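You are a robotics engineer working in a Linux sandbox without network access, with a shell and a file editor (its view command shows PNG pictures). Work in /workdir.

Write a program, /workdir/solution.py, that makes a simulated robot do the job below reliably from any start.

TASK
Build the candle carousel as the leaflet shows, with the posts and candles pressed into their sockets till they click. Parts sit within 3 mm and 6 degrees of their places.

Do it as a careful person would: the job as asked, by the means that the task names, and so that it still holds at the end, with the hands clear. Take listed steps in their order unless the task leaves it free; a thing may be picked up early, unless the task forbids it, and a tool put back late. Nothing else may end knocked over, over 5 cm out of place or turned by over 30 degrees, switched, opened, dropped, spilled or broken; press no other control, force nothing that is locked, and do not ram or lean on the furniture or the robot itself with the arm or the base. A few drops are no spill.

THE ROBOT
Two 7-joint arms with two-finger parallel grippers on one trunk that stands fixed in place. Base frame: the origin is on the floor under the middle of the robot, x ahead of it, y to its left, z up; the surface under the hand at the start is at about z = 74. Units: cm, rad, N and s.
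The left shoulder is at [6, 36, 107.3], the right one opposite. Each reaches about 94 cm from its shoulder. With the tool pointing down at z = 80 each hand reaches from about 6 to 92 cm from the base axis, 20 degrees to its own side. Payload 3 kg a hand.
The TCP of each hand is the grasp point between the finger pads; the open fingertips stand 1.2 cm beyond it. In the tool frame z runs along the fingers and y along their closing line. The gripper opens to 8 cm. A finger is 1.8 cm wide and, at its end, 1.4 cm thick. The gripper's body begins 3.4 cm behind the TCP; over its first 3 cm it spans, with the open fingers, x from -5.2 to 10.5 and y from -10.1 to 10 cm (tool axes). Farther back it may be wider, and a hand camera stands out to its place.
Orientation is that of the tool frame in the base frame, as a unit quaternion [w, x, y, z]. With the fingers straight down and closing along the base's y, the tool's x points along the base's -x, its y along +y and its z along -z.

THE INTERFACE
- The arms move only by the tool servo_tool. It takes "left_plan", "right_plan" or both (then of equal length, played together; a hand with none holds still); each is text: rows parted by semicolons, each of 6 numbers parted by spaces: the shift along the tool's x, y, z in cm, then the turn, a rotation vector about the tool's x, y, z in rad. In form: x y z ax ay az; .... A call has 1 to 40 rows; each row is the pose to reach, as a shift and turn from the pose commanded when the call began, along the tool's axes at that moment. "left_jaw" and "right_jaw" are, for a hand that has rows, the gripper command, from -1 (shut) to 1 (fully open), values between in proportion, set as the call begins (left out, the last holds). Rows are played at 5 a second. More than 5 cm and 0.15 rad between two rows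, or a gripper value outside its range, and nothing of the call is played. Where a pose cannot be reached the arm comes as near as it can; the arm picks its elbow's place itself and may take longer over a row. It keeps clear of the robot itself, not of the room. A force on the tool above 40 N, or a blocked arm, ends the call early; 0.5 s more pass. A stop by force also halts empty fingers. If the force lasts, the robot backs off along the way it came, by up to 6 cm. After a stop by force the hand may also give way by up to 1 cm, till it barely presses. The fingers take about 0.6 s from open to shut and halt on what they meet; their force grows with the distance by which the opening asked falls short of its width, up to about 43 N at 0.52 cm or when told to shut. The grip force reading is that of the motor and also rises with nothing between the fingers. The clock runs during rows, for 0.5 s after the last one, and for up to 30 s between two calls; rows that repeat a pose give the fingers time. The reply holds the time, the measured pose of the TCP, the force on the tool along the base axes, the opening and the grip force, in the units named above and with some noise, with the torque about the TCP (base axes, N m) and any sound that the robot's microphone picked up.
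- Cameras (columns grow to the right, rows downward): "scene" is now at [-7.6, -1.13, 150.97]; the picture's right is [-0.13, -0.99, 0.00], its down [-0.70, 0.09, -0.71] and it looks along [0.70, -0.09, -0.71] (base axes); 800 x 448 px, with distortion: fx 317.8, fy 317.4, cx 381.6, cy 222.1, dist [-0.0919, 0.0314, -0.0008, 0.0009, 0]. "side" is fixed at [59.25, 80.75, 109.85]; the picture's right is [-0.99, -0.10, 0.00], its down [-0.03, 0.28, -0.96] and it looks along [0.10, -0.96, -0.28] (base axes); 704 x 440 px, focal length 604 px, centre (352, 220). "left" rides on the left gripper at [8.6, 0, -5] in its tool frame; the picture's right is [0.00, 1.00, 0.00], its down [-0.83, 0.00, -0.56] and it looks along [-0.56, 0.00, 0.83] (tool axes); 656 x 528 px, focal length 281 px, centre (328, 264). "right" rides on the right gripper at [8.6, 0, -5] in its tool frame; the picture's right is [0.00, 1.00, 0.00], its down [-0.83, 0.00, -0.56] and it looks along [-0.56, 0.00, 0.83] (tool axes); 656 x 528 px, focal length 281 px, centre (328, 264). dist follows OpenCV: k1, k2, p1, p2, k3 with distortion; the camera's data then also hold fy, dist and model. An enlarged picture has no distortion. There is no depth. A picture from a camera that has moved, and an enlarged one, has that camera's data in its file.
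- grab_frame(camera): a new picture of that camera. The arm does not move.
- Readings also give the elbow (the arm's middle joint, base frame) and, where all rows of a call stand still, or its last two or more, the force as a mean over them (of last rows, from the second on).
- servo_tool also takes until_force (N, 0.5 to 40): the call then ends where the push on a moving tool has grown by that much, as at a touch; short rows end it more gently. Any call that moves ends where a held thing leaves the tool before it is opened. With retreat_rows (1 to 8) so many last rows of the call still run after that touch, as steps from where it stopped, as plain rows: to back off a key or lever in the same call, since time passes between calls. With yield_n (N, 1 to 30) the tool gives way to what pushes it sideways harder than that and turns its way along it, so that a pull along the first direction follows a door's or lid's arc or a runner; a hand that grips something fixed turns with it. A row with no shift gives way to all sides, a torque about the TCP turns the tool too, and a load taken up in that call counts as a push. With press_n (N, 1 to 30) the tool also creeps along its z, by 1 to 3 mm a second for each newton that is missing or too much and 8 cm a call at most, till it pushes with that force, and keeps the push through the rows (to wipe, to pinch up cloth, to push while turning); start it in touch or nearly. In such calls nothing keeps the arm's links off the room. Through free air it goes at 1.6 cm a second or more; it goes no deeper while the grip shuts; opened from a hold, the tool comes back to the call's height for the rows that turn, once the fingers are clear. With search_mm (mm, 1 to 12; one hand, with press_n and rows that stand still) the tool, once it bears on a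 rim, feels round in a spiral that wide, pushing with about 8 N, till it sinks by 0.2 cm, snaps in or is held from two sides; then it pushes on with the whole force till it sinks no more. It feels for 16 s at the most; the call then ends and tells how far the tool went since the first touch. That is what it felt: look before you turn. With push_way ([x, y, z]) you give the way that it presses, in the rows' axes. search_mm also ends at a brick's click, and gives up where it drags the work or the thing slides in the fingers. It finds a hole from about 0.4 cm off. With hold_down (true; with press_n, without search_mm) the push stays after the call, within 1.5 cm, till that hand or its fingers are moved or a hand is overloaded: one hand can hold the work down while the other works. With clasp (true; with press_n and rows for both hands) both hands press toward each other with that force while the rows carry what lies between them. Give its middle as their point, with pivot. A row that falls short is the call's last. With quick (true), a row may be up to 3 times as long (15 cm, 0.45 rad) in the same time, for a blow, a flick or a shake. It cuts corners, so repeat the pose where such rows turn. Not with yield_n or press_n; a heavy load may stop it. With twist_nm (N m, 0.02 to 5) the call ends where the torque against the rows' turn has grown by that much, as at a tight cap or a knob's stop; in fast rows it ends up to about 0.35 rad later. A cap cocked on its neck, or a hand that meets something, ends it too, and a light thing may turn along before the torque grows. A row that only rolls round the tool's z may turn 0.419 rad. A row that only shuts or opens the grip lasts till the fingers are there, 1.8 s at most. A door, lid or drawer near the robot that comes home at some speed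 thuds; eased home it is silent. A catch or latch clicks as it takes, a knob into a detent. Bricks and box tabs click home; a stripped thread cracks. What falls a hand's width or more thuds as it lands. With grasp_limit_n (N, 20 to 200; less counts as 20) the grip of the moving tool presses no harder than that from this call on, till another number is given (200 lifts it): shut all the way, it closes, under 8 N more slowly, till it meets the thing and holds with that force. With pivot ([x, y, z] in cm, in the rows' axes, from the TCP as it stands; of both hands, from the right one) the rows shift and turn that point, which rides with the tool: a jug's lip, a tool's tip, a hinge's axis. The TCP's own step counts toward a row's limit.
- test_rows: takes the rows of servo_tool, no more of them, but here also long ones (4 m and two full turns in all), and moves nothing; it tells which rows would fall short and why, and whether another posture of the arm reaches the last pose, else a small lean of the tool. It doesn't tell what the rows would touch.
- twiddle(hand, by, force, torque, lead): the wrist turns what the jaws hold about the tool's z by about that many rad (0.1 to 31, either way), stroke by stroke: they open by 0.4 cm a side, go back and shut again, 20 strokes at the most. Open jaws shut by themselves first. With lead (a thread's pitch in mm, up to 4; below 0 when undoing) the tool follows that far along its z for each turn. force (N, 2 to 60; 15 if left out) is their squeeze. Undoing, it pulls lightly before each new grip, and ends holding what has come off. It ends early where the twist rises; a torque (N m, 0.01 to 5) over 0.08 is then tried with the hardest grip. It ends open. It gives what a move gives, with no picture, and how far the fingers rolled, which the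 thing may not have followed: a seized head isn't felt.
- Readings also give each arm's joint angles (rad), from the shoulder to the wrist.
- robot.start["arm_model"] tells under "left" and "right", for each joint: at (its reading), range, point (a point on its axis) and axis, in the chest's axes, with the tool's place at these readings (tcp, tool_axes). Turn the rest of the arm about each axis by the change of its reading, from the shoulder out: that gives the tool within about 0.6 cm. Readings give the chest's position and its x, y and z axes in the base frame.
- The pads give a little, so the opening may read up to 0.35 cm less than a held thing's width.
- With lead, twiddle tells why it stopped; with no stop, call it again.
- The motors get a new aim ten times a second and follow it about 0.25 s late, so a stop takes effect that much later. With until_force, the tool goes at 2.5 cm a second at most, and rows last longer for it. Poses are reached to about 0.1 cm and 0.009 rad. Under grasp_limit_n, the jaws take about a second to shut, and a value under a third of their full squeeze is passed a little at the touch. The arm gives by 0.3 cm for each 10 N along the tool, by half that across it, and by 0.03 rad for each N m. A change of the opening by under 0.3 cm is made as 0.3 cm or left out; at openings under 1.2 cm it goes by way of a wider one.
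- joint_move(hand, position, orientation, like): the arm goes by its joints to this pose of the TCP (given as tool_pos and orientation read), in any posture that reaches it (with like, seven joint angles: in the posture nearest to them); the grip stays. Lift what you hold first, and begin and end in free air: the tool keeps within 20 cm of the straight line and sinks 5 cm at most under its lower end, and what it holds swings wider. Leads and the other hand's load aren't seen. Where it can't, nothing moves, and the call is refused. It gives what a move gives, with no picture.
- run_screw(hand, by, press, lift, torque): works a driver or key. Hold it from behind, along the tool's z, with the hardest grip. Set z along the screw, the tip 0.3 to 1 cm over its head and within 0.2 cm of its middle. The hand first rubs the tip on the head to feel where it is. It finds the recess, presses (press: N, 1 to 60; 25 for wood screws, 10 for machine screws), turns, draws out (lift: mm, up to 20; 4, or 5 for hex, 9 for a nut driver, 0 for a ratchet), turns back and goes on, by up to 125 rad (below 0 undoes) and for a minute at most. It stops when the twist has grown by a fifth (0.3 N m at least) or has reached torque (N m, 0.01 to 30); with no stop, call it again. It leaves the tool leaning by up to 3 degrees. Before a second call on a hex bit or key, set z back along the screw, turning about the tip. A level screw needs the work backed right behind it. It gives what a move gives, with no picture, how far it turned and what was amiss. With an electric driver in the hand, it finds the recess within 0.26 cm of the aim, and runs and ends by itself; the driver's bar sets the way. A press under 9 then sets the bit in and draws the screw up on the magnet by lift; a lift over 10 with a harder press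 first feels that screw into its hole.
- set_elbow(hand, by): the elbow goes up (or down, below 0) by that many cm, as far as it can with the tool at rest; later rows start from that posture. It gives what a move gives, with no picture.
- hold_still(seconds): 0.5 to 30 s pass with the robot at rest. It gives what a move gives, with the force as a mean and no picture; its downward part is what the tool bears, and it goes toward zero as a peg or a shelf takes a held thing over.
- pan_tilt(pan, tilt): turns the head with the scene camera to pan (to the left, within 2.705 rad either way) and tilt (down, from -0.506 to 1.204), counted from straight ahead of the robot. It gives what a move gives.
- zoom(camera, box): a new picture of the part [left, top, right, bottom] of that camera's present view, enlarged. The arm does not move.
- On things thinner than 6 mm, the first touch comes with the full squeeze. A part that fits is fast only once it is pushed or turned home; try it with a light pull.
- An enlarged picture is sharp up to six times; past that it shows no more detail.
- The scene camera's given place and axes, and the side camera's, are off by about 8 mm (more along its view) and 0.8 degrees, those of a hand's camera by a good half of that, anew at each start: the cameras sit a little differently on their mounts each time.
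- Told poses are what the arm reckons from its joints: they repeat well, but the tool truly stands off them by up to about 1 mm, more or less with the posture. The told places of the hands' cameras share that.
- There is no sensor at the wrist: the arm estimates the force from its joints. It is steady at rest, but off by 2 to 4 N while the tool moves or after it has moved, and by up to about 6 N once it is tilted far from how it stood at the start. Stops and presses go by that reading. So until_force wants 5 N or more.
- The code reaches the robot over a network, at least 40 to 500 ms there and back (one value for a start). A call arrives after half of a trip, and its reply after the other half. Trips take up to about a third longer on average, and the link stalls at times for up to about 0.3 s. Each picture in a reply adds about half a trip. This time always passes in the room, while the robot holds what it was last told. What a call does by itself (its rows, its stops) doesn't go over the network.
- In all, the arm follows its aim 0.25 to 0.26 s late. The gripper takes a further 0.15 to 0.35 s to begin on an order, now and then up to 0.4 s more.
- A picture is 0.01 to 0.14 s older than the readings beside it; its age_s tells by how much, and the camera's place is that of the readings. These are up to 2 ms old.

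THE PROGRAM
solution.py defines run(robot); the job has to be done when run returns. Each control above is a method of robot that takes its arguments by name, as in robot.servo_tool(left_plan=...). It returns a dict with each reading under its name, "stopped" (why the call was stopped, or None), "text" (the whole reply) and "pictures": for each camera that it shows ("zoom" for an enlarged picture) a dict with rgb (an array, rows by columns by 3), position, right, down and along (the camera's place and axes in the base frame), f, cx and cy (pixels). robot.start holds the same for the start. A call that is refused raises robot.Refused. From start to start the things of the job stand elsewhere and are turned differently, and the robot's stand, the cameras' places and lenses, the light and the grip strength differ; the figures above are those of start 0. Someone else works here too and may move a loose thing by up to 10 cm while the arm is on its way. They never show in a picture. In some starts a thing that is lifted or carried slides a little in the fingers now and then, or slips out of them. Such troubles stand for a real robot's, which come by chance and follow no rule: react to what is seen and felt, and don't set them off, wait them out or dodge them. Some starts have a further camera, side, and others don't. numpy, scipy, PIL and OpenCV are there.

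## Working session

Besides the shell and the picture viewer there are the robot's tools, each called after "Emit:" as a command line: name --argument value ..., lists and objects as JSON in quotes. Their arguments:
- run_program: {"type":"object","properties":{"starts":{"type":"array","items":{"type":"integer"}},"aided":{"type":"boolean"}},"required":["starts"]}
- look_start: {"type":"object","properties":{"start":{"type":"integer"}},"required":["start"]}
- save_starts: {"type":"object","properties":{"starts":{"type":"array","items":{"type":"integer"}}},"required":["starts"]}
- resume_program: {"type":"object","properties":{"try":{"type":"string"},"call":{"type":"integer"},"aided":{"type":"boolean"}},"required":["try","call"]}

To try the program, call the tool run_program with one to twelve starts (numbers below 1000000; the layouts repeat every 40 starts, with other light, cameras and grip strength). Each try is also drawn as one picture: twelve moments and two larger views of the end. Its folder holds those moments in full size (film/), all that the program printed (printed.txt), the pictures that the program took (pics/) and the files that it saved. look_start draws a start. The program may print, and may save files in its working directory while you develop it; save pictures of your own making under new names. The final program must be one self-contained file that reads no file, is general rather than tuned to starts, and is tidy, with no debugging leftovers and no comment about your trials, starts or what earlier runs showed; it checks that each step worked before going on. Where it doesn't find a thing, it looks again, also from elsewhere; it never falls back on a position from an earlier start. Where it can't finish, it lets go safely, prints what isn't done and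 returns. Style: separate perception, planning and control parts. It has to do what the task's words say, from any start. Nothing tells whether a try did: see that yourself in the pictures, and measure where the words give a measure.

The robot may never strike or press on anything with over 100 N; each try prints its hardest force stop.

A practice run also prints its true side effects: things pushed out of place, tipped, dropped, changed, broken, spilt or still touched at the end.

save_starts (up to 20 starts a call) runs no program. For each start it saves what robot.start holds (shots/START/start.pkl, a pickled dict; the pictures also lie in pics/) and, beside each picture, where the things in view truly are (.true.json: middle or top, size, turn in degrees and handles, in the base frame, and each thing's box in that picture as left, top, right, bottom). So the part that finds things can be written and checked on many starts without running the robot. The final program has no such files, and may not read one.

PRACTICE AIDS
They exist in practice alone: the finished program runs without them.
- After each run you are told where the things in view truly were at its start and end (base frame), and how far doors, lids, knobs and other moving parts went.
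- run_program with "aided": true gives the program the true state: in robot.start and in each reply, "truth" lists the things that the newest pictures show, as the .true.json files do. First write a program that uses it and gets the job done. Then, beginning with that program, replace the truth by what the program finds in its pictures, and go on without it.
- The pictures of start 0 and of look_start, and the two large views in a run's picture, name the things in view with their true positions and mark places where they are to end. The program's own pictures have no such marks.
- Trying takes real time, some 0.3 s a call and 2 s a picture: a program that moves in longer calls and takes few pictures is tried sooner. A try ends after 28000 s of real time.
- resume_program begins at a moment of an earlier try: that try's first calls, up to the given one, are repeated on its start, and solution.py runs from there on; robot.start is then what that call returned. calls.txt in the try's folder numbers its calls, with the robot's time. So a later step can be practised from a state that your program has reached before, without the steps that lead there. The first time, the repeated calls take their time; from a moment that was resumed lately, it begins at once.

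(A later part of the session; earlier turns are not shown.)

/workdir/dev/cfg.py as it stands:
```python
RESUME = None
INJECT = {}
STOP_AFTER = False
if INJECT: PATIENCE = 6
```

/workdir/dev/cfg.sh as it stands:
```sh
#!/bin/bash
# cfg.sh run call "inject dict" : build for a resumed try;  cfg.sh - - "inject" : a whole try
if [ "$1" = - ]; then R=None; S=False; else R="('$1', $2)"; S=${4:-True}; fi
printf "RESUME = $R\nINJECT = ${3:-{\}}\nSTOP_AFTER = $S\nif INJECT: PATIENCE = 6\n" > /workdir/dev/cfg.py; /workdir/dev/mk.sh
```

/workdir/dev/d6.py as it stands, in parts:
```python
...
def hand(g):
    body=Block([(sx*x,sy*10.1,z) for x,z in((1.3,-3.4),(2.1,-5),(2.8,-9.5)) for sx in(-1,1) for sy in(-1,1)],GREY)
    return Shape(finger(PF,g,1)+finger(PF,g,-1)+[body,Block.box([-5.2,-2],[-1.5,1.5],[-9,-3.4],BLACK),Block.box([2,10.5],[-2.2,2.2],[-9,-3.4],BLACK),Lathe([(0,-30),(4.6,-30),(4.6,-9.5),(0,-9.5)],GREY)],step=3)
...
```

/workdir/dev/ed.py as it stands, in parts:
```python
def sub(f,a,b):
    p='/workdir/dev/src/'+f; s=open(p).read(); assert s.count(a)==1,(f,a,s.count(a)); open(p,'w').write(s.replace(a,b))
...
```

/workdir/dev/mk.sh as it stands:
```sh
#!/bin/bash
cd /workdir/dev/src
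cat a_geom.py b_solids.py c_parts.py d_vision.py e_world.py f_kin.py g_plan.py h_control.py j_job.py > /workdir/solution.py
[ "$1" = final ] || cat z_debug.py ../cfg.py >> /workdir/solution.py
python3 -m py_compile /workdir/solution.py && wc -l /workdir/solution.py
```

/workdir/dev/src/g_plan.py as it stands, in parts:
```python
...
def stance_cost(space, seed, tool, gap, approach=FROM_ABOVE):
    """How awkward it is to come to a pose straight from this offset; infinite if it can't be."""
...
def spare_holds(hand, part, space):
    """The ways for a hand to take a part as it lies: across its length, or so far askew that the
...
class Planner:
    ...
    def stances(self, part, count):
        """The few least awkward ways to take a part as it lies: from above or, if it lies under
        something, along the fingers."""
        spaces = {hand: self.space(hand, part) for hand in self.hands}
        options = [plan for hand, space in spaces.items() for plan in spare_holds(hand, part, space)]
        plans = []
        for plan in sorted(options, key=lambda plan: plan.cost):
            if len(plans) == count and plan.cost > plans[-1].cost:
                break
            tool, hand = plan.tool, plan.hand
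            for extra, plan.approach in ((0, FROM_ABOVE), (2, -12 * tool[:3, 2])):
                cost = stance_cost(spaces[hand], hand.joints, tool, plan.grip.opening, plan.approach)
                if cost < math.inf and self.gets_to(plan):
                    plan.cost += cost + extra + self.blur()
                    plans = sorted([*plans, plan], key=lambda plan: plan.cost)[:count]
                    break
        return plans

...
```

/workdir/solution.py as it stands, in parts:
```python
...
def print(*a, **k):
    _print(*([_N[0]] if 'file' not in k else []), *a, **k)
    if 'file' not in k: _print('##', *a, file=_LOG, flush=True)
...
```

```bash
cd /workdir/dev/src; cat j_job.py
```

```text
# ======================================================================================
# The job
# ======================================================================================

# Where the left hand looks from: position, heading and tilt. The right hand mirrors it.
SURVEY = [((64, 20, 108), 0, 0), ((67, 4, 100), -10, 22), ((62, 12, 102), -20, -22),
          ((67, 16, 102), 70, 0), ((68, 10, 102), -90, 0), ((59, 8, 102), -160, 0)]
LOOKOUTS = [((63, 18, 106), -12, 0), ((68, 19, 106), -75, 0), ((64, 30, 104), 30, 0),
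            ((72, 19, 106), -130, 0)]
INSPECTION = ((62, 26, 98), -80, 18)
REST = ((60, 46, 104), 0, 0)
LAST_RESORT = ((66, 50, 104), 0, 0)    # over a bare bit of the table, well away from its edges
SAG = 1.2               # how far a carried part may hang lower than is thought
PATIENCE = 12           # how many setbacks in a row the job puts up with
MOST_STEPS = 150
SETBACKS = (Trouble, ValueError, cv2.error)    # a fit to a picture that shows too little may fail


def station(hand, position, heading, tilt):
    x, y, z = position
    return pose((x, hand.sign * y, z), tool_axes(hand.sign * heading * DEG, tilt * DEG))


class Job:
    def __init__(self, robot):
        link = Link(robot)
        self.hands = left, right = Hand(link, "left"), Hand(link, "right")
        left.other, right.other = right, left
        self.world = World()
        self.planner = Planner(self.world, self.hands)
        self.overviews = {}     # each hand's latest picture of the whole table
        self.seats = []         # where the part in the fingers may go
        self.doubted = []       # parts that are not where the world has them
        self.setbacks = 0       # since a part was last put in its place
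        self.wary = False       # whether things may have changed unseen
        self.unchecked = False  # whether the carousel is due to be looked over

    # ---- getting about

    def space(self, hand):
        other = hand.other
        carried = self.world.family(hand.load) if hand.load else []
        return Space(hand.chain, self.world.things(*carried),
                     Space.balls(other.chain, other.tool, other.joints))

    def route(self, hand, goal, gap, margin=ROOMY):
        load = None
        if hand.load:
            cloud = hand.load.cloud
            load = apply(inv(hand.tool), np.vstack([cloud, cloud - SAG * EZ]))
        return plan_route(self.space(hand), hand.tool, hand.joints, goal, max(gap or 0, hand.gap),
                          load, margin)

    def travel(self, hand, goal, gap=None, make_way=True):
        """Takes the tool to a pose through free air, and sets the fingers on the way."""
        legs = self.route(hand, goal, gap)
        if legs is None and make_way:
            self.rest(hand.other)
            legs = self.route(hand, goal, gap)
        if legs is None:
            legs = self.route(hand, goal, gap, TIGHT)
        if legs is None:
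            self.rest(hand)
            legs = self.route(hand, goal, gap, TIGHT)
        if legs is None:
            raise Trouble(f"there is no free way for the {hand.side} arm")
        hand.follow(legs, gap)

    def rest(self, hand):
        """Takes a hand aside, where it is in nothing's way."""
        goal = station(hand, *REST)
        if Leg(hand.tool, goal).length > 1:
            hand.follow(self.route(hand, goal, None) or self.route(hand, goal, None, TIGHT) or [])

    def rest_both(self):
        """Takes both hands aside; either of them may have to wait for the other."""
        for hand in 2 * self.hands:
            self.rest(hand)

    def watch(self, hand, keys, worker_at):
        """Brings a hand's camera to where it sees the key points when the other hand works there
        with its tool at this pose; tells whether it found such a place."""
        worker, space = hand.other, self.space(hand)
        joints = worker.chain.reach(worker_at, worker.joints)
        if joints is not None:
            balls = Space.balls(worker.chain, worker_at, joints)
            space.other_arm = np.vstack([space.other_arm, balls])
        blockers = [*self.world.things(worker.load), Thing(hand_shape(2.0), worker_at)]
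        for tool in viewpoints(hand, space, keys.mean(0), keys, blockers,
                               (worker_at @ worker.mount)[:3, 3], self.planner.blur):
            if math.dist(tool[:3, 3], hand.tool[:3, 3]) < 4 and hand.gap > OPEN - 0.5:
                return True
            legs = self.route(hand, tool, OPEN)
            if legs:
                hand.follow(legs, OPEN)
                return True
        return False

    def back_off(self):
        """Gets the hands away from whatever they were doing."""
        for hand in sorted(self.hands, key=lambda hand: bool(hand.load)):
            if hand.load and hand.load.kind is BASE:
                hand.release()
            if min(self.space(hand).hand_room(hand.tool, hand.gap) - 1,
                   over_table(hand.tool, hand.gap)) < 2.5 or hand.load:
                way = -hand.tool[:3, 2] if tilt_of(hand.tool) > 35 * DEG and not hand.load else EZ
                hand.shift(5 * way, 15, row=1.0)
        for hand in self.hands:
            if hand.load:
                self.rest(hand)

    # ---- looking

    def survey(self):
        """Finds the kit, and from the same pictures how each camera sits on its hand."""
        def go(hand, goal):
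            roll = (hand.chain.reach(goal, hand.joints) - hand.joints)[Chain.ROLL]
            hand.glide(Leg(hand.tool, goal, abs(roll) > math.pi), OPEN)

        for hand in self.hands:
            go(hand, station(hand, *REST))
        views_by_hand, aside = [], 3 * self.setbacks * np.array([0, 1, 0.5]) % 7
        for hand in self.hands:
            views = []
            for position, heading, tilt in SURVEY:
                go(hand, station(hand, position + aside, heading, tilt))
                if not views:
                    hand.white = table_colour(hand.picture())
                views.append(hand.picture())
            views_by_hand.append(views)
            go(hand, station(hand, *REST))
        world, fixes, missing = read_table(views_by_hand)
        if missing:
            raise Trouble("not found: " + ", ".join(missing))
        self.world = self.planner.world = world
        for hand, fix in zip(self.hands, fixes):
            hand.fix = hand.fix @ fix
        self.overviews = {hand: views[0] for hand, views in zip(self.hands, views_by_hand)}

    def take_stock(self):
        """Gets the hands clear, checks the loose parts, and looks for those that have gone."""
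        world = self.world
        self.back_off()
        eyes = [hand for hand in self.hands if not hand.load]
        for number, lookout in enumerate(LOOKOUTS):
            for hand in sorted(eyes, key=lambda hand: hand.sign * hand.tool[1, 3]):
                self.travel(hand, station(hand, *lookout), OPEN)
            views = [hand.picture() for hand in eyes]
            if number == 0:
                self.overviews.update(zip(eyes, views))
                self.doubted += [part for part in world.parts if part.stands_free
                                 and part not in self.doubted
                                 and world.fit_loose(views, part) < SEEN]
            sought = [part for part in self.doubted if len(eyes) == 2 or part.kind is BASE]
            for part in list(sought):
                if self.search(eyes, views, part):
                    sought.remove(part)
                    self.doubted.remove(part)
            if not sought:
                self.wary = False
                return
        raise Trouble("not found: " + ", ".join(part.kind.name for part in sought))

    def search(self, eyes, views, part):
        """Looks closely at the likeliest places of a part; tells whether it is at one of them."""
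        def look(fit):
            close = [eye.picture(part.cloud, 3.0) for eye in eyes]
            return fit(world.anchor(close, *world.family(part)), part)

        world, before = self.world, part.at
        guesses = [(world.fit_in_place, at) for at in world.homes(part)]
        guesses += [(world.fit_anywhere, before)] * bool(part.host)
        guesses += [(world.fit_resting, at) for at in likely_places(world, views, part)]
        attempts = [(functools.partial(look, fit), at) for fit, at in guesses]
        if world.best_of(part, attempts, WELL_SEEN) < SEEN + 0.1:
            world.move(part, before)
            return False
        world.lodge(part)
        return True

    def refresh(self, hand, part):
        """Measures a part anew with the hand that is about to take it; tells how far it was off."""
        world, before = self.world, part.middle
        view = hand.picture(part.cloud, 1.5)
        if (world.fit_in_place if part.host else world.fit_loose)([view], part) < SEEN:
            raise Lost(part, "is not where it was")
        return math.dist(before, part.middle)

    def measure_hold(self, hand, eyes):
        """Measures how the part sits in a hand; tells how far it has spun about its own z."""
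        part, before, world = hand.load, Thing(hand.load.shape, hand.load.at), self.world
        views = [eye.picture(part.cloud, 2.5) for eye in eyes]
        fit = world.fit_held if hand.grip in part.kind.grips else world.fit_retrieved
        if fit(views, part, hand.tool) < SEEN:
            world.move(part, before.at)
            raise Trouble(f"the {part.kind.name} is not seen well in the fingers")
        hand.hold = inv(part.at) @ hand.tool
        if cKDTree(before.cloud).query(part.cloud)[0].max() > 0.8:
            raise Askew(f"the {part.kind.name} has shifted in the fingers")
        return yaw_of(inv(before.at) @ part.at)

    def check_base(self, hand, seat):
        """Makes sure that the carousel still stands where it stood."""
        base = self.world.of_kind(BASE)[0]
        view = hand.picture(np.vstack([base.cloud, seat.at[:3, 3]]), 1.5)
        if self.world.fit_loose([view], base) < SEEN:
            raise Lost(base, "is not where it was")

    def check_seated(self, hand, part):
        """Makes sure that a part that was let go of sits in its seat."""
        def fit():
            play = world.freedom(part, (0.15, 0.15, 0.3, 0.03, 0.03, 0.08))
            return world.fit_at_seat(views, part, play, seat)

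        seat, kind, world = part.seat, part.kind, self.world
        views = [eye.picture(part.cloud, 1.5) for eye in (hand, hand.other)]
        attempts = [(fit, seat.nearest(part.at) @ kind.droop), (fit, part.at)]
        sits = world.best_of(part, attempts, 0.8) > SEEN and seat.holds(part.at)
        if part.clicked and not sits:
            world.move(part, seat.nearest(part.at))
        if not (part.clicked if kind.clicks else sits):
            part.seat = None
            raise Lost(part, "does not sit right")

    def inspect(self):
        """Looks the carousel over from both sides, and doubts the parts that it misses."""
        world = self.world
        built = world.family(world.of_kind(BASE)[0])
        for hand in self.hands:
            self.travel(hand, station(hand, *INSPECTION), OPEN)
        cloud = np.vstack([part.cloud[::10] for part in built])
        views = world.anchor([hand.picture(cloud) for hand in self.hands])
        for part in built:
            if part.seat and not part.clicked and not world.shows(views, part):
                part.seat = None
                self.doubted.append(part)
        self.unchecked = False

    # ---- handling

    def take_hold(self, picking):
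        hand, part, approach = picking.hand, picking.part, picking.approach
        self.travel(hand, shifted(picking.tool, approach), picking.grip.opening)
        if self.refresh(hand, part) > 1.0:
            raise Trouble(f"the {part.kind.name} has been moved")
        hand.glide(Leg(hand.tool, shifted(picking.tool, approach - unit(approach))))
        if hand.feel(picking.tool, 8) > 0.3 or not hand.grasp(picking.grip):
            hand.feel(shifted(picking.tool, approach), 15, row=1.0)
            raise Lost(part, "could not be taken")
        hand.carry(part, picking.grip, picking.hold)

    def pick(self, picking, seats):
        """Grasps a part that is bound for one of the seats, and lifts it clear of its host."""
        hand, part, self.seats = picking.hand, picking.part, seats
        self.take_hold(picking)
        if picking.placing:
            hand.ease()
        lift, way, start = 1.3, EZ, hand.aim
        if part.host and lean_of(part.at) < 15 * DEG and picking.placing:
            lift += max(0, part.host.cloud[:, 2].max() - part.cloud[:, 2].min())
            way = part.at[:3, 2]
        host, part.host, part.pressed = part.host, None, False
        if hand.shift(lift * way, 15) > 0.5:
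            hand.feel(start, 7)
            part.host = host
            self.withdraw(hand, picking.approach)
            raise Lost(part, "does not come free")
        if picking.approach is not FROM_ABOVE:
            hand.shift(picking.approach, 10)

    def withdraw(self, hand, way=FROM_ABOVE):
        hand.release()
        hand.glide(Leg(hand.tool, shifted(hand.tool, way)))
        hand.raise_elbow()

    def set_down(self, hand, tool):
        """Puts the part in the fingers on the table, which it touches at this pose of the tool."""
        part = hand.load
        self.travel(hand, shifted(tool, 3 * EZ))
        hand.shift(-4.5 * EZ, 7, row=0.25)
        self.withdraw(hand)
        self.world.move(part, shifted(part.at, (TABLE - part.cloud[:, 2].min()) * EZ))
        self.world.lodge(part)
        self.refresh(hand, part)

    def lay_down(self, hand):
        """Gets rid of the part in the fingers, however it is held."""
        for tool in layings(hand, self.world, self.overviews.values()):
            if self.route(hand, shifted(tool, 3 * EZ), None):
                return self.set_down(hand, tool)
        raise Trouble(f"there is no room to put the {hand.load.kind.name} down")

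    def let_go(self, hand):
        """Lowers the part in the fingers beside the work till it touches, and opens them."""
        self.rest(hand)
        hand.shift((station(hand, *LAST_RESORT)[:3, 3] - hand.load.middle) * (1, 1, 0), 7, row=1.0)
        hand.shift((TABLE - hand.load.cloud[:, 2].min() - 1) * EZ, 7)
        self.withdraw(hand)

    def hand_over(self, giver, taking):
        """Passes the part in the giver's fingers to the other hand."""
        taker, part, grip = giver.other, giver.load, taking.grip
        self.travel(giver, taking.meeting @ giver.hold)
        self.travel(taker, drawn_back(taking.tool, PARTING), grip.opening, make_way=False)
        for distance in (5, 2.5):
            spin = self.measure_hold(giver, (taker, giver))
            if not part.kind.flats:
                taking.hold = flat(0, 0, 0, -spin) @ taking.hold
            taker.feel(drawn_back(taking.tool, distance), 8, row=1.0)
        if taker.feel(taking.tool, 8) > 0.3 or not taker.grasp(grip):
            taker.feel(drawn_back(taker.aim, PARTING), 15, row=1.0)
            raise Trouble(f"the {part.kind.name} could not be taken over")
        giver.release()
        taker.carry(part, grip, taking.hold)
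        giver.feel(drawn_back(giver.aim, PARTING), 15, row=1.0)
        self.rest(giver)

    # ---- building

    def bring_base(self):
        """Slides the base to where both arms reach all of its sockets. If a part is in the way,
        picks up that one instead."""
        world = self.world
        base = world.of_kind(BASE)[0]
        site, in_the_way = plan_site(world, base)
        if in_the_way:
            part, table = in_the_way[0], Thing(None, np.eye(4))
            spots = free_spots(world, part, [flat(0, 0, TABLE, yaw) for yaw in (0, math.pi / 2)],
                               sweep(base, site), self.overviews.values())
            return self.fetch([part], [Seat(part.kind, table, at) for at in spots])
        picking = plan_slide(self.hands, world, base, site)
        if not picking:
            raise Trouble("neither hand reaches the base")
        hand = picking.hand
        self.take_hold(picking)
        hand.play(Leg(hand.tool, site @ picking.hold).poses(0.8, 0.05))
        self.withdraw(hand)
        self.refresh(hand, base)

    def fetch(self, parts, seats):
        """Picks up the first of these parts that can be brought to one of the seats."""
        for part in parts:
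            entered = [seat for seat in seats if seat.guides and seat.is_entered(part.at)]
            if entered:
                return self.push_home(part, entered[0])
            picking = self.planner.picking(part, seats) or self.planner.rescue(part, seats)
            if picking:
                if picking.placing:
                    self.attend(picking.hand, picking.placing)
                return self.pick(picking, seats)
        raise Trouble(f"neither hand can take the {parts[0].kind.name} to its place")

    def attend(self, hand, placing):
        """Brings the other hand to where it sees this one put a part into its seat."""
        seat = placing.seat
        if not seat.guides:
            return
        rise = (seat.kind.entry + HOVER) * EZ
        task = key_points(seat.kind, shifted(placing.goal, rise)), shifted(placing.tool, rise)
        if not self.watch(hand.other, *task):
            self.rest_both()
            if not self.watch(hand.other, *task):
                raise Trouble(f"the {hand.other.side} hand finds no place to look from")

    def forward(self, hand):
        """Takes the part in the fingers one step on: into its seat if it is held in a way that
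        allows it, else into the other hand, else back onto the table."""
        part, planner, gap = hand.load, self.planner, hand.grip.opening
        placing = planner.placing(hand, part, hand.hold, gap, self.seats)
        if placing and placing.seat.guides:
            return self.deliver(hand, placing)
        if placing:
            return self.set_down(hand, placing.tool)
        self.rest_both()
        for each in self.hands:
            each.raise_elbow()
        taking = planner.handover(hand, part, hand.hold, gap, self.seats)
        return self.hand_over(hand, taking) if taking else self.lay_down(hand)

    def deliver(self, hand, placing):
        """Puts the part in the fingers into a seat."""
        part, seat, watcher = hand.load, placing.seat, hand.other
        self.attend(hand, placing)
        self.check_base(watcher, seat)
        lookout = watcher.tool
        self.travel(hand, shifted(seat.nearest(placing.goal) @ hand.hold,
                                  (part.kind.entry + HOVER + 2) * EZ))
        if Leg(lookout, watcher.tool).length > 1:
            self.attend(hand, placing)
        self.measure_hold(hand, (hand, watcher))
        self.line_up(hand, seat)
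        hand.shift((0.3 - HOVER) * EZ, 7)
        hand.centre((seat.at @ flat(0, 0, part.kind.entry))[:3, 3])
        self.insert(hand, seat)

    def push_home(self, part, seat):
        """Sets a part straight that has entered its seat but does not sit right, and pushes it."""
        picking = self.planner.picking(part, [seat])
        if not picking:
            raise Trouble(f"neither hand reaches the {part.kind.name}")
        hand, self.seats = picking.hand, [seat]
        self.attend(hand, picking.placing)
        self.take_hold(picking)
        hand.feel(seat.nearest(part.at) @ flat(0, 0, seat.error(part.at)[1]) @ hand.hold, 7)
        self.insert(hand, seat)

    def line_up(self, hand, seat):
        """Brings the part in the fingers right over its seat, by the pictures of both hands."""
        part, kind, close = hand.load, hand.load.kind, False
        for _ in range(5):
            goal = seat.nearest(part.at) @ flat(0, 0, kind.entry + HOVER)
            if hand.feel(goal @ hand.hold, 7) > 0.3:
                hand.shift(0.7 * EZ, 15)
            elif close:
                return
            target = key_points(kind, part.at).mean(0)
            views = [eye.picture(target, kind.window) for eye in (hand, hand.other)]
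            in_fingers = Freedom((0.3, 0.06, 0.3, 0.012, 0.05, 0.02), (part, hand.tool))
            if self.world.fit_at_seat(views, part, in_fingers, seat) < SEEN:
                raise Trouble(f"the {kind.name} or its place is not seen")
            hand.hold = inv(part.at) @ hand.tool
            side, height, lean, turn = seat.error(part.at)
            close = (side < 0.2 and abs(height - kind.entry - HOVER) < 0.35
                     and math.hypot(lean, turn) < 0.03)
        raise Trouble(f"the {kind.name} does not come over its place")

    def lower(self, hand, seat, height, row):
        """Tells whether the part in the fingers went down to about this height above its seat."""
        part, down = hand.load, -seat.at[:3, 2]
        for force, stuck in ((7, False), (12, False), (7, True)):
            if stuck:
                hand.wiggle(down)
            hand.shift((seat.error(part.at)[1] - height + force / 14) * down, force, row)
            if seat.error(part.at)[1] < height + part.kind.proud:
                return True
        return False

    def insert(self, hand, seat):
        """Lowers the part into its seat, presses it till it clicks if it has to, and lets go."""
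        part, kind, down, clicks = hand.load, hand.load.kind, -seat.at[:3, 2], hand.link.clicks
        marks = [(kind.entry - 1.2, 0.15), (2.6, 0.5)] if kind is SPINDLE else []
        marks = [mark for mark in marks if mark[0] < seat.error(part.at)[1]] + [(0, 0.15)]
        if all(self.lower(hand, seat, *mark) for mark in marks):
            for force in (26, 34) if kind.clicks else ():
                if hand.link.clicks == clicks:
                    hand.press(down, force)
        elif not kind.clicks or hand.link.clicks == clicks:
            hand.shift(-(kind.entry + HOVER - seat.error(part.at)[1]) * down, 15)
            raise Trouble(f"the {kind.name} does not go in")
        # One that takes a second full press without a sound or a move was home already.
        part.clicked = kind.clicks and (hand.link.clicks > clicks or part.pressed)
        part.host, part.seat, part.pressed = seat.host, seat, True
        self.withdraw(hand)
        self.check_seated(hand, part)
        self.setbacks = self.planner.whim = 0
        self.unchecked |= not self.world.open_stages()

    def advance(self):
        """Does the next thing that is to be done; tells whether there was one."""
        world = self.world
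        holder = next((hand for hand in self.hands if hand.load), None)
        if not world.parts:
            self.survey()
        elif self.wary or self.doubted and not holder:
            self.take_stock()
        elif holder:
            self.forward(holder)
        elif not well_placed(world.of_kind(BASE)[0]) and not any(p.clicked for p in world.parts):
            self.bring_base()
        elif self.unchecked:
            self.inspect()
        elif world.open_stages():
            seats = world.open_stages()[0]
            self.fetch(world.spares(seats[0].kind), seats)
        else:
            return False
        return True

    def build(self):
        """Works through the leaflet; after any trouble it looks again before it goes on."""
        for _ in range(MOST_STEPS):
            try:
                if self.setbacks > PATIENCE or not self.advance():
                    break
            except SETBACKS as trouble:
                print(trouble)
                self.wary = not isinstance(trouble, Askew)
                self.unchecked |= self.wary and any(part.seat for part in self.world.parts)
                if isinstance(trouble, Lost) and trouble.part not in self.doubted:
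                    self.doubted.append(trouble.part)
                self.planner.whim = 0.7 * np.clip(self.setbacks - 1, 0, 5)
                self.setbacks += 1
        self.finish()

    def finish(self):
        """Puts down what the hands still hold, takes them aside, and tells what is not done."""
        for hand in self.hands:
            for step in (self.lay_down, self.let_go):
                with contextlib.suppress(*SETBACKS):
                    if hand.load:
                        step(hand)
        for step in (self.back_off, self.rest_both):
            with contextlib.suppress(*SETBACKS):
                step()
        left = [f"{len(seats)} x {seats[0].kind.name}" for seats in self.world.open_stages()]
        if not self.world.stages:
            print("Not done: the kit was not found, and nothing is built.")
        else:
            print("Not done: " + ", ".join(left) if left else "The carousel is built.")


def run(robot):
    Job(robot).build()
```

```bash
cd /workdir/dev; cat ed.py; cat src/z_debug.py; cat br.sh; ls ../runs | tail -15; df -h /workdir | tail -1; free -g
```

```text
def sub(f,a,b):
    p='/workdir/dev/src/'+f; s=open(p).read(); assert s.count(a)==1,(f,a,s.count(a)); open(p,'w').write(s.replace(a,b))
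def between(f,a,z,b):
    """replace from a up to (not including) z"""
    p='/workdir/dev/src/'+f; s=open(p).read(); assert s.count(a)==1,(f,a,s.count(a)); i=s.index(a); j=s.index(z,i+1); open(p,'w').write(s[:i]+b+s[j:])


# ---- development hooks
import pickle as _pk, time as _tm, traceback as _tb
np.set_printoptions(suppress=True, precision=2, linewidth=200)
_LOG = open('log.txt', 'w'); _N = [0]; _T0 = _tm.time()
def _log(*a):
    print(*a, file=_LOG, flush=True)
_print = print
def print(*a, **k):
    _print(*([_N[0]] if 'file' not in k else []), *a, **k)
    if 'file' not in k: _print('##', *a, file=_LOG, flush=True)
_vi = View.__init__
def _vinit(s, picture, *a, **k):
    _vi(s, picture, *a, **k); s.picture = picture
View.__init__ = _vinit
_call = Link.call
_TRUTH = {}
def _lcall(s, name, **a):
    import sys
    r = _call(s, name, **a); _N[0] += 1
    f = sys._getframe(1); st = []
    while f is not None and len(st) < 9:
        if f.f_code.co_name not in ('play', 'shift', '_lcall', 'run', 'build', 'advance', 'glide', 'follow', 'picture', '_glide', '_glide1', '_pick1', '_pick', '_take', '_jadv', '_jlo', '_hce', '_jcs', 'feel', '<listcomp>', '<module>') and f.f_globals is globals(): st.append(f.f_code.co_name)
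        f = f.f_back
    side = 'left' if 'left_plan' in a else 'right' if 'right_plan' in a else a.get('camera', a.get('hand'))
    line = f"{_N[0]} t={r.get('t')} {name[:5]} {side} {'<'.join(st[:3])}"
    if name not in ('zoom', 'grab_frame') and side in ('left', 'right'):
        line += f" n={a.get(side + '_plan', '').count(';') + 1} {({k: (round(v, 2) if isinstance(v, float) else v) for k, v in a.items() if 'plan' not in k}) or ''} p={r[side + '_tool_pos']} F={r[side + '_ft_force']} gap={r[side + '_finger_gap']} q={np.round(r[side + '_joint angles'], 1)}"
    ex = [l for l in r['text'].split('\n') if l.strip() and 'joints allow' not in l and 'stops so far' not in l and not l.startswith(('t:', 'left_', 'right_', 'chest', 'head', 'truth'))]
    if name not in ('zoom', 'grab_frame') and (ex or r['stopped']): line += f"\n      TEXT {ex} STOP {r['stopped']}"
    if r.get('truth'): _TRUTH['t'] = r['truth']
    _log(line)
    return r
Link.call = _lcall
def _name(t):
    return t.kind.name if hasattr(t, 'kind') else 'rack'
def _draw(v, things, blockers, label):
    im = np.clip(v.rgb, 0, 255).astype(np.uint8)[..., ::-1].copy()
    for t in things:
        e, o = visible_edges(v, t, [*things, *blockers], most=700)
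        for (x, y), k in zip(v.project(e.point)[0], o): cv2.circle(im, (int(x * 16), int(y * 16)), 12, (255, 255, 0) if k else (255, 0, 0), -1, cv2.LINE_AA, 4)
    cv2.putText(im, label, (4, 14), 0, .5, (0, 255, 255), 1)
    return im
_fit = World.fit
def _wfit(s, views, things, freedoms, *a, **k):
    import sys
    who = sys._getframe(1).f_code.co_name; who = sys._getframe(2).f_code.co_name if who.startswith('fit_') else who; al = s.things()
    _pk.dump(dict(who=who, views=[dict(picture=v.picture, at=v.at, white=np.median((v.picture['rgb'][::9, ::9] + 1e-6) / (v.rgb[::9, ::9] + 1e-6) * 128, axis=(0, 1)), hands=[b.at for b in v.blockers], gaps=[float(b.shape.solids[-2].bounds[0, 1] * 2) for b in v.blockers]) for v in views],
                  world=[(_name(t), t.at, al.index(t.host) if getattr(t, 'host', None) in al else None) for t in al], things=[al.index(t) for t in things if t in al], truth=_TRUTH.get('t')), open(f'fit_{_N[0]:03d}.pkl', 'wb'))
    r = _fit(s, views, things, freedoms, *a, **k)
    _log('   FIT', who, [(_name(t), round(float(x), 2), np.round(t.middle, 2).tolist(), round(yaw_of(t.at) / DEG, 1), round(lean_of(t.at) / DEG, 1)) for t, x in zip(things, r)], 'moves', [np.r_[f.value[:3], f.value[3:] / DEG] for f in freedoms])
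    for t in things:
        c = [x for x in _TRUTH.get('t', []) if _name(t) in x['name'] and 'centre' in x]
        if c:
            x = min(c, key=lambda x: math.dist(x['centre'], t.middle)); _log('      TRUE', _name(t), x['centre'], x['yaw'], x['tilt'], x['foot_top_z'])
    cv2.imwrite(f'fit_{_N[0]:03d}.jpg', np.hstack([_draw(v, things, al, f'{_N[0]} {who} {np.round(r, 2)}') for v in views]), [1, 88])
    return r
World.fit = _wfit
def _off(hand, seat):
    return np.r_[(hand.load.at[:3, 3] - seat.at[:3, 3])[:2], seat.error(hand.load.at)[1:] * np.array([1, 1 / DEG, 1 / DEG])]
_lo = Job.lower
def _jlo(s, hand, seat, *a):
    o = _off(hand, seat); r = _lo(s, hand, seat, *a); _log('   LOWER', seat.kind.name, o, _off(hand, seat)); return r
Job.lower = _jlo
_ce = Hand.centre
def _hce(s, spot):
    o = (s.load.at[:3, 3] - spot)[:2]; n = _N[0]; _ce(s, spot); _log('   CENTRE', s.load.kind.name, o, _N[0] - n, (s.load.at[:3, 3] - spot)[:2])
Hand.centre = _hce
_cs = Job.check_seated
def _jcs(s, hand, part):
    seat = part.seat
    try: return _cs(s, hand, part)
    finally: _log('   SEATED', part.kind.name, np.round(seat.error(part.at), 2), part.clicked)
Job.check_seated = _jcs
_run = run
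def run(robot):
    try:
        _run(robot)
    except Exception:
        print(' | '.join(l.strip() for l in _tb.format_exc().split('\n') if l.strip() and '~' not in l and '^' not in l)[-420:])
    print('calls', _N[0], 'real', round(_tm.time() - _T0), 'cpu', round(_tm.process_time()))

# ---- state for resuming, and injected troubles
def _state(j):
    w = j.world; al = w.things(); seats = [s for st in w.stages for s in st]
    return dict(things=[(_name(t), t.at, al.index(t.host) if getattr(t, 'host', None) in al else None,
                         seats.index(t.seat) if getattr(t, 'seat', None) else None, getattr(t, 'clicked', 0), getattr(t, 'slot', None),
                         [r.shape for r in RACKS].index(t.shape) if t in w.racks else None) for t in al],
                hands=[(h.fix, h.white, h.aim) for h in j.hands], doubted=[al.index(p) for p in j.doubted], wary=j.wary)
def _restore(j, d, over):
    w = j.world; K = {k.name: k for k in (BASE, TURNTABLE, TREE, POST, CANDLE, CROSSBAR, SPINDLE, VANE)}; al = []
    for name, at, host, seat, clicked, slot, rack in d['things']:
        t = Thing(RACKS[rack].shape, at) if name == 'rack' else Part(K[name], at); al.append(t); (w.racks if name == 'rack' else w.parts).append(t)
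    w.stages = leaflet(w); seats = [s for st in w.stages for s in st]
    for t, (name, at, host, seat, clicked, slot, rack) in zip(al, d['things']):
        if name != 'rack': t.host, t.seat, t.clicked, t.slot = None if host is None else al[host], None if seat is None else seats[seat], clicked, slot
    for h, (h.fix, h.white, h.aim) in ((h, x) for h, x in zip(j.hands, d['hands'])): pass
    j.doubted, j.wary = [al[i] for i in d['doubted']], d['wary']
    j.overviews = {h: View(p, h.fix, h.white) for p, h in zip(over, j.hands)}
_adv = Job.advance
def _jadv(s):
    if s.world.parts and not any(h.load for h in s.hands):
        _pk.dump(_state(s), open(f'state_{_N[0]:03d}.pkl', 'wb')); _log('   STATE', _N[0])
        if not hasattr(s, '_o'): s._o = 1; _pk.dump([v.picture for v in s.overviews.values()], open('over.pkl', 'wb'))
        if INJECT.get("until") and len(s.world.open_stages()) <= INJECT["until"]: return False
        if STOP_AFTER and s.setbacks > 6: return False
        if STOP_AFTER and _DONE and not s.doubted and all(p.seat for p in _DONE) and not INJECT: return False
    try: return _adv(s)
    except (ValueError, cv2.error):
        print(' | '.join(l.strip() for l in _tb.format_exc().split('\n') if l.strip() and '~' not in l and '^' not in l)[-420:]); raise
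Job.advance = _jadv
_ji = Job.__init__
def _jinit(s, robot):
    if not RESUME:
        _pk.dump(robot.start, open('start.pkl', 'wb')); return _ji(s, robot)
    d = f'/workdir/runs/{RESUME[0]}/'
    class R: start = _pk.load(open(d + 'start.pkl', 'rb'))
    _pk.dump(R.start, open('start.pkl', 'wb'))
    _ji(s, R); link = s.hands[0].link; link.robot = robot; _N[0] = RESUME[1]
    link.readings = robot.start if 'left_tool_pos' in robot.start else robot.hold_still(seconds=0.5)
    _N[0] += 'left_tool_pos' not in robot.start
    _restore(s, _pk.load(open(d + f'state_{RESUME[1]:03d}.pkl', 'rb')), _pk.load(open(d + 'over.pkl', 'rb')))
Job.__init__ = _jinit
_DONE = []; _RNG = np.random.default_rng()
_gl = Hand.glide
def _glide(s, leg, gap=None):
    k = s.load and s.load.kind.name
    if k in INJECT and INJECT[k][0] == 'drop' and np.linalg.norm(leg.shift[:2]) > 4:
        share = INJECT.pop(k)[1]; share = _RNG.uniform(0.05, 0.95) if share is None else share
        part = s.load; _DONE.append(part); _gl(s, Leg(leg.start, leg.at(share))); s.load = None
        s.set_gap(s.grip.width + 1.6); s.set_gap(0); s.load = part
        print('INJECT drop', k, np.round(part.middle, 1), 'gap', s.gap); s.mind_load(True)
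    return _gl(s, leg, gap)
Hand.glide = _glide
_th = Job.take_hold
def _take(s, p):
    k = p.part.kind.name
    if k in INJECT and INJECT[k][0] == 'slide':
        _, along, angle = INJECT.pop(k); usual = p.hold; _DONE.append(p.part)
        p.hold = shifted(usual, along * EZ) @ pose(rotation=rot(angle * DEG * EY)); give = p.grip.give; p.grip.give = 2
        _th(s, p); p.grip.give = give; print('INJECT slide', k, along, angle)
        p.hand.hold = p.hold = usual
        return
    _th(s, p)
Job.take_hold = _take
_pk0 = Job.pick
def _pick(s, p, seats):
    _pk0(s, p, seats); k = p.part.kind.name; h = p.hand
    if k in INJECT and INJECT[k][0] == 'early' and seats[0].guides and _RNG.random() < INJECT[k][1]:
        INJECT.pop(k); a = _RNG.uniform(0, 6.28); r = _RNG.uniform(0.5, 2.0); part = p.part; _DONE.append(part)
        h.shift(_RNG.uniform(0.3, 5) * EZ, 15, 1.0); h.shift(r * np.array([math.cos(a), math.sin(a), 0]), 10)
        h.load = None; h.set_gap(h.grip.width + 1.0); h.set_gap(0); h.load = part
        print('INJECT drop', k, np.round(part.middle, 1), 'gap', h.gap); h.mind_load(True)
Job.pick = _pick

_pk1 = Job.pick
def _pick1(s, p, seats):
    h = p.hand; h._drop = None; k = p.part.kind.name
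    prob = INJECT.get('any', {}).get(k, 0)
    if _RNG.random() < prob and seats[0].guides and not getattr(p.part, '_dropped', 0) and not any(getattr(q, '_dropped', 0) and not q.seat for q in s.world.parts):
        h._drop = (p.part, _RNG.uniform(*INJECT.get('when', (0, 1))))
    h._t0 = None
    _pk1(s, p, seats)
    h._t0 = h.tool[:3, 3]; h._goal = p.placing.tool[:3, 3] if p.placing else h._t0
Job.pick = _pick1
_gl1 = Hand.glide
def _glide1(s, leg, gap=None):
    d = getattr(s, '_drop', None)
    if d and s.load is d[0] and s._t0 is not None:
        u = d[1]; level = np.linalg.norm(leg.shift[:2]) > 4
        share = u / .25 if u < .25 and not level else (u - .25) / .65 if .25 <= u < .9 and level else None
        if u >= .9 and level: _gl1(s, leg, gap); leg = Leg(s.tool, shifted(s.tool, -0.1 * EZ)); share = 0.5
        if share is not None:
            s._drop = None; part = s.load; part._dropped = 1
            n = leg.steps(3.0, 0.093); sh = np.arange(1, n + 1) / n; P = [leg.at(x * x * (3 - 2 * x)) for x in sh]; i = int(share * n)
            if i: s.play(P[:i])
            s.load = None; s.play((P[i:] + [P[-1]] * 4)[:4], s.grip.width + 1.4); s.set_gap(0); s.load = part
            s.load.at = s.tool @ inv(s.hold); print('INJECT drop', part.kind.name, np.round(part.middle, 1), 'gap', s.gap); s.mind_load(True)
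    return _gl1(s, leg, gap)
Hand.glide = _glide1


_rf = Job.refresh
def _refresh(s, hand, part):
    import sys
    if (sys._getframe(1).f_code.co_name == 'take_hold' and part.stands_free and not getattr(part, '_moved', 0) and _RNG.random() < INJECT.get('moved', 0)):
        part._moved = 1; a = _RNG.uniform(0, 6.28); d = _RNG.uniform(2, 10) * np.array([math.cos(a), math.sin(a), 0])
        s.world.move(part, shifted(turned(part.at, _RNG.uniform(-.5, .5) * EZ, part.middle), d)); print('INJECT moved', part.kind.name, np.round(d, 1))
    return _rf(s, hand, part)
Job.refresh = _refresh
#!/bin/bash
# br.sh run from to : a brief log between two calls (of a run of fits only the best is shown)
python3 - "$@" <<'P'
import sys,re,os
run,a,b=sys.argv[1],int(sys.argv[2]),int(sys.argv[3]); n=0; best=None; W=int(os.environ.get('W',150))
L=open(f'/workdir/runs/{run}/log.txt').read().split('\n')
for i,l in enumerate(L+['0 t=']):
    m=re.match(r'(\d+) t=',l)
    if 'TRUE' in l or 'STATE' in l: continue
    if 'FIT' in l:
        if a<=n<=b and 'FIT take_stock' not in l and 'check_base' not in l:
            s=float(re.search(r"', ([\d.]+)",l).group(1)); t=re.sub(r' moves .*','',l).strip()+(' |'+re.sub(r' \[[\d., ]+\]$','',L[i+1].strip()[4:]) if 'TRUE' in L[i+1] else '')
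            if not best or s>=best[0]: best=(s,t)
        continue
    if best: print('  ',re.sub(r"[(),'\[\]]",'',best[1])[:W]); best=None
    if m: n=int(m.group(1))
    if a<=n<=b and 'zoom' not in l and 'grab_' not in l:
        for x,y in ((r'the force on the tool changed.*','…'),(r' q=.*',''),(r' t=[0-9.]+',''),('servo ',''),(r'\{[^}]*\} ',''),('^ +',' '),(r' n=\d+ +',' '),(r' F=\[.*?\]','' if not os.environ.get('F') else r'\g<0>'),(', ',' ')): l=re.sub(x,y,l)
        print(l[:W])
P
032_start127
033_start121
034_start98
035_start98
036_start98
037_start128
037_start129
037_start130
037_start131
037_start132
037_start133
037_start134
037_start135
037_start136
037_start137
/dev/vda        252G   20G   63G  24% /
               total        used        free      shared  buff/cache   available
Mem:               3           0           3           0           0           3
Swap:              0           0           0
```

```bash
cd /workdir; python3 -m pyflakes --version; python3 -m flake8 --version; python3 -m pylint --version; python3 --version; grep -n "could not be taken" -B12 -A12 runs/037_start131/printed.txt | cut -c1-220 | head -60
```

```text
Python 3.13.15
1:35 the crossbar could not be taken
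2-560 The carousel is built.
3-560 calls 560 real 607 cpu 80
python3.13: No module named pyflakes
python3.13: No module named flake8
python3.13: No module named pylint
```

```bash
cd /workdir; W=190 dev/br.sh 037_start131 22 60
```

```text
22 right go<survey p=[61.98 -11.99 102.07] gap=7.99
24 right go<survey p=[66.96 -16.01 101.94] gap=7.99
26 right go<survey p=[68.02 -10.03 102.0] gap=7.99
28 right go<survey p=[59.03 -7.98 102.05] gap=7.99
30 right go<survey p=[59.97 -46.03 104.03] gap=7.99
31 right travel<take_hold<pick p=[57.06 -10.02 81.44] gap=3.74
   FIT refresh crossbar 0.96 57.05 -10.12 74.6 90.6 0.0 | crossbar 57.0 -10.0 74.6 -89.0 0
33 right take_hold<pick<fetch p=[57.05 -10.11 80.43] gap=3.74
34 right take_hold<pick<fetch p=[57.07 -10.08 76.45] gap=3.74
 TEXT ["stopped in row 10 (right hand): …
35 right take_hold<pick<fetch p=[57.05 -10.11 81.41] gap=3.74
## the crossbar could not be taken
36 right travel<take_stock p=[62.94 -18.08 105.99] gap=7.99
37 left travel<take_stock p=[62.99 17.94 106.0] gap=7.99
   FIT fit_resting crossbar 0.95 60.63 -17.26 74.63 90.0 0.0 | crossbar 60.5 -17.2 74.6 -90.0 0
42 right rest<travel<take_hold p=[59.98 -46.12 104.0] gap=7.99
43 left travel<take_hold<pick p=[60.72 -17.22 81.31] gap=3.71
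   FIT refresh crossbar 0.97 60.63 -17.22 74.64 90.3 0.0 | crossbar 60.5 -17.2 74.6 -90.0 0
45 left take_hold<pick<fetch p=[60.66 -17.22 80.43] gap=3.71
46 left take_hold<pick<fetch p=[60.64 -17.2 75.44] gap=3.71
47 left set_gap<grasp<take_hold p=[60.66 -17.2 75.45] gap=2.14
48 left set_gap<ease<pick p=[60.66 -17.2 75.45] gap=2.18
49 left pick<fetch<bring_base p=[60.7 -17.2 76.74] gap=2.18
50 left travel<set_down<forward p=[60.72 -17.2 81.49] gap=2.18
51 left travel<set_down<forward p=[59.85 39.98 81.63] gap=2.18
52 left travel<set_down<forward p=[59.9 40.0 78.61] gap=2.18
53 left set_down<forward p=[59.87 39.98 75.43] gap=2.18
 TEXT ["stopped in row 15 (left hand): …
54 left set_gap<release<withdraw p=[59.88 39.98 75.43] gap=3.67
55 left withdraw<set_down<forward p=[59.73 39.98 81.34] gap=3.67
   FIT refresh crossbar 0.97 59.95 39.94 74.63 89.9 0.0 | crossbar 59.8 40.0 74.6 -90.0 0
57 right travel<take_hold<bring_base p=[78.4 -15.47 83.66] gap=3.84
   FIT refresh base 0.83 76.66 -7.89 75.85 101.1 0.0 | base 76.6 -7.8 75.8 -79.0 0
59 right take_hold<bring_base p=[78.29 -15.38 82.65] gap=3.84
60 right take_hold<bring_base p=[78.26 -15.39 77.61] gap=3.84
```

```bash
cd /workdir/dev; python3 - <<'E'
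from ed import *
sub('g_plan.py','''        options = [plan for hand, space in spaces.items() for plan in spare_holds(hand, part, space)]
''','''        options = [plan for hand in self.hands for plan in spare_holds(hand, part, spaces[hand])]
''')
sub('g_plan.py','''            tool, hand = plan.tool, plan.hand
''','''            tool, hand, gap = plan.tool, plan.hand, plan.grip.opening
''')
sub('g_plan.py','''stance_cost(spaces[hand], hand.joints, tool, plan.grip.opening, plan.approach)''','''stance_cost(spaces[hand], hand.joints, tool, gap, plan.approach)''')
E
./mk.sh final; cd ..; awk 'length>100 {print FNR}' solution.py
python3 - <<'E'
import ast,re,collections
src=open('/workdir/solution.py').read(); t=ast.parse(src)
words=collections.Counter(re.findall(r'[A-Za-z_]\w*',src))
names=set()
for n in ast.walk(t):
    if isinstance(n,(ast.FunctionDef,ast.ClassDef)): names.add(n.name)
    if isinstance(n,ast.Name) and isinstance(n.ctx,ast.Store): names.add(n.id)
    if isinstance(n,ast.Attribute) and isinstance(n.ctx,ast.Store): names.add(n.attr)
    if isinstance(n,ast.arg): names.add(n.arg)
    if isinstance(n,ast.alias): names.add(n.asname or n.name)
print([n for n in names if words[n]<2])
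# unused locals / args
for f in ast.walk(t):
    if isinstance(f,ast.FunctionDef):
        st={n.id for n in ast.walk(f) if isinstance(n,ast.Name) and isinstance(n.ctx,ast.Store)}|{a.arg for a in f.args.args}
        ld={n.id for n in ast.walk(f) if isinstance(n,ast.Name) and isinstance(n.ctx,ast.Load)}
        u=st-ld-{'_','self'}
        if u: print(f.name,u)
# attributes stored but never loaded
st={n.attr for n in ast.walk(t) if isinstance(n,ast.Attribute) and isinstance(n.ctx,ast.Store)}
ld={n.attr for n in ast.walk(t) if isinstance(n,ast.Attribute) and isinstance(n.ctx,ast.Load)}
print(st-ld)
E
```

```text
2638 /workdir/solution.py
[]
edges {'eye'}
set()
```

```bash
cd /workdir; dev/cfg.sh - -
```

```text
2833 /workdir/solution.py
```

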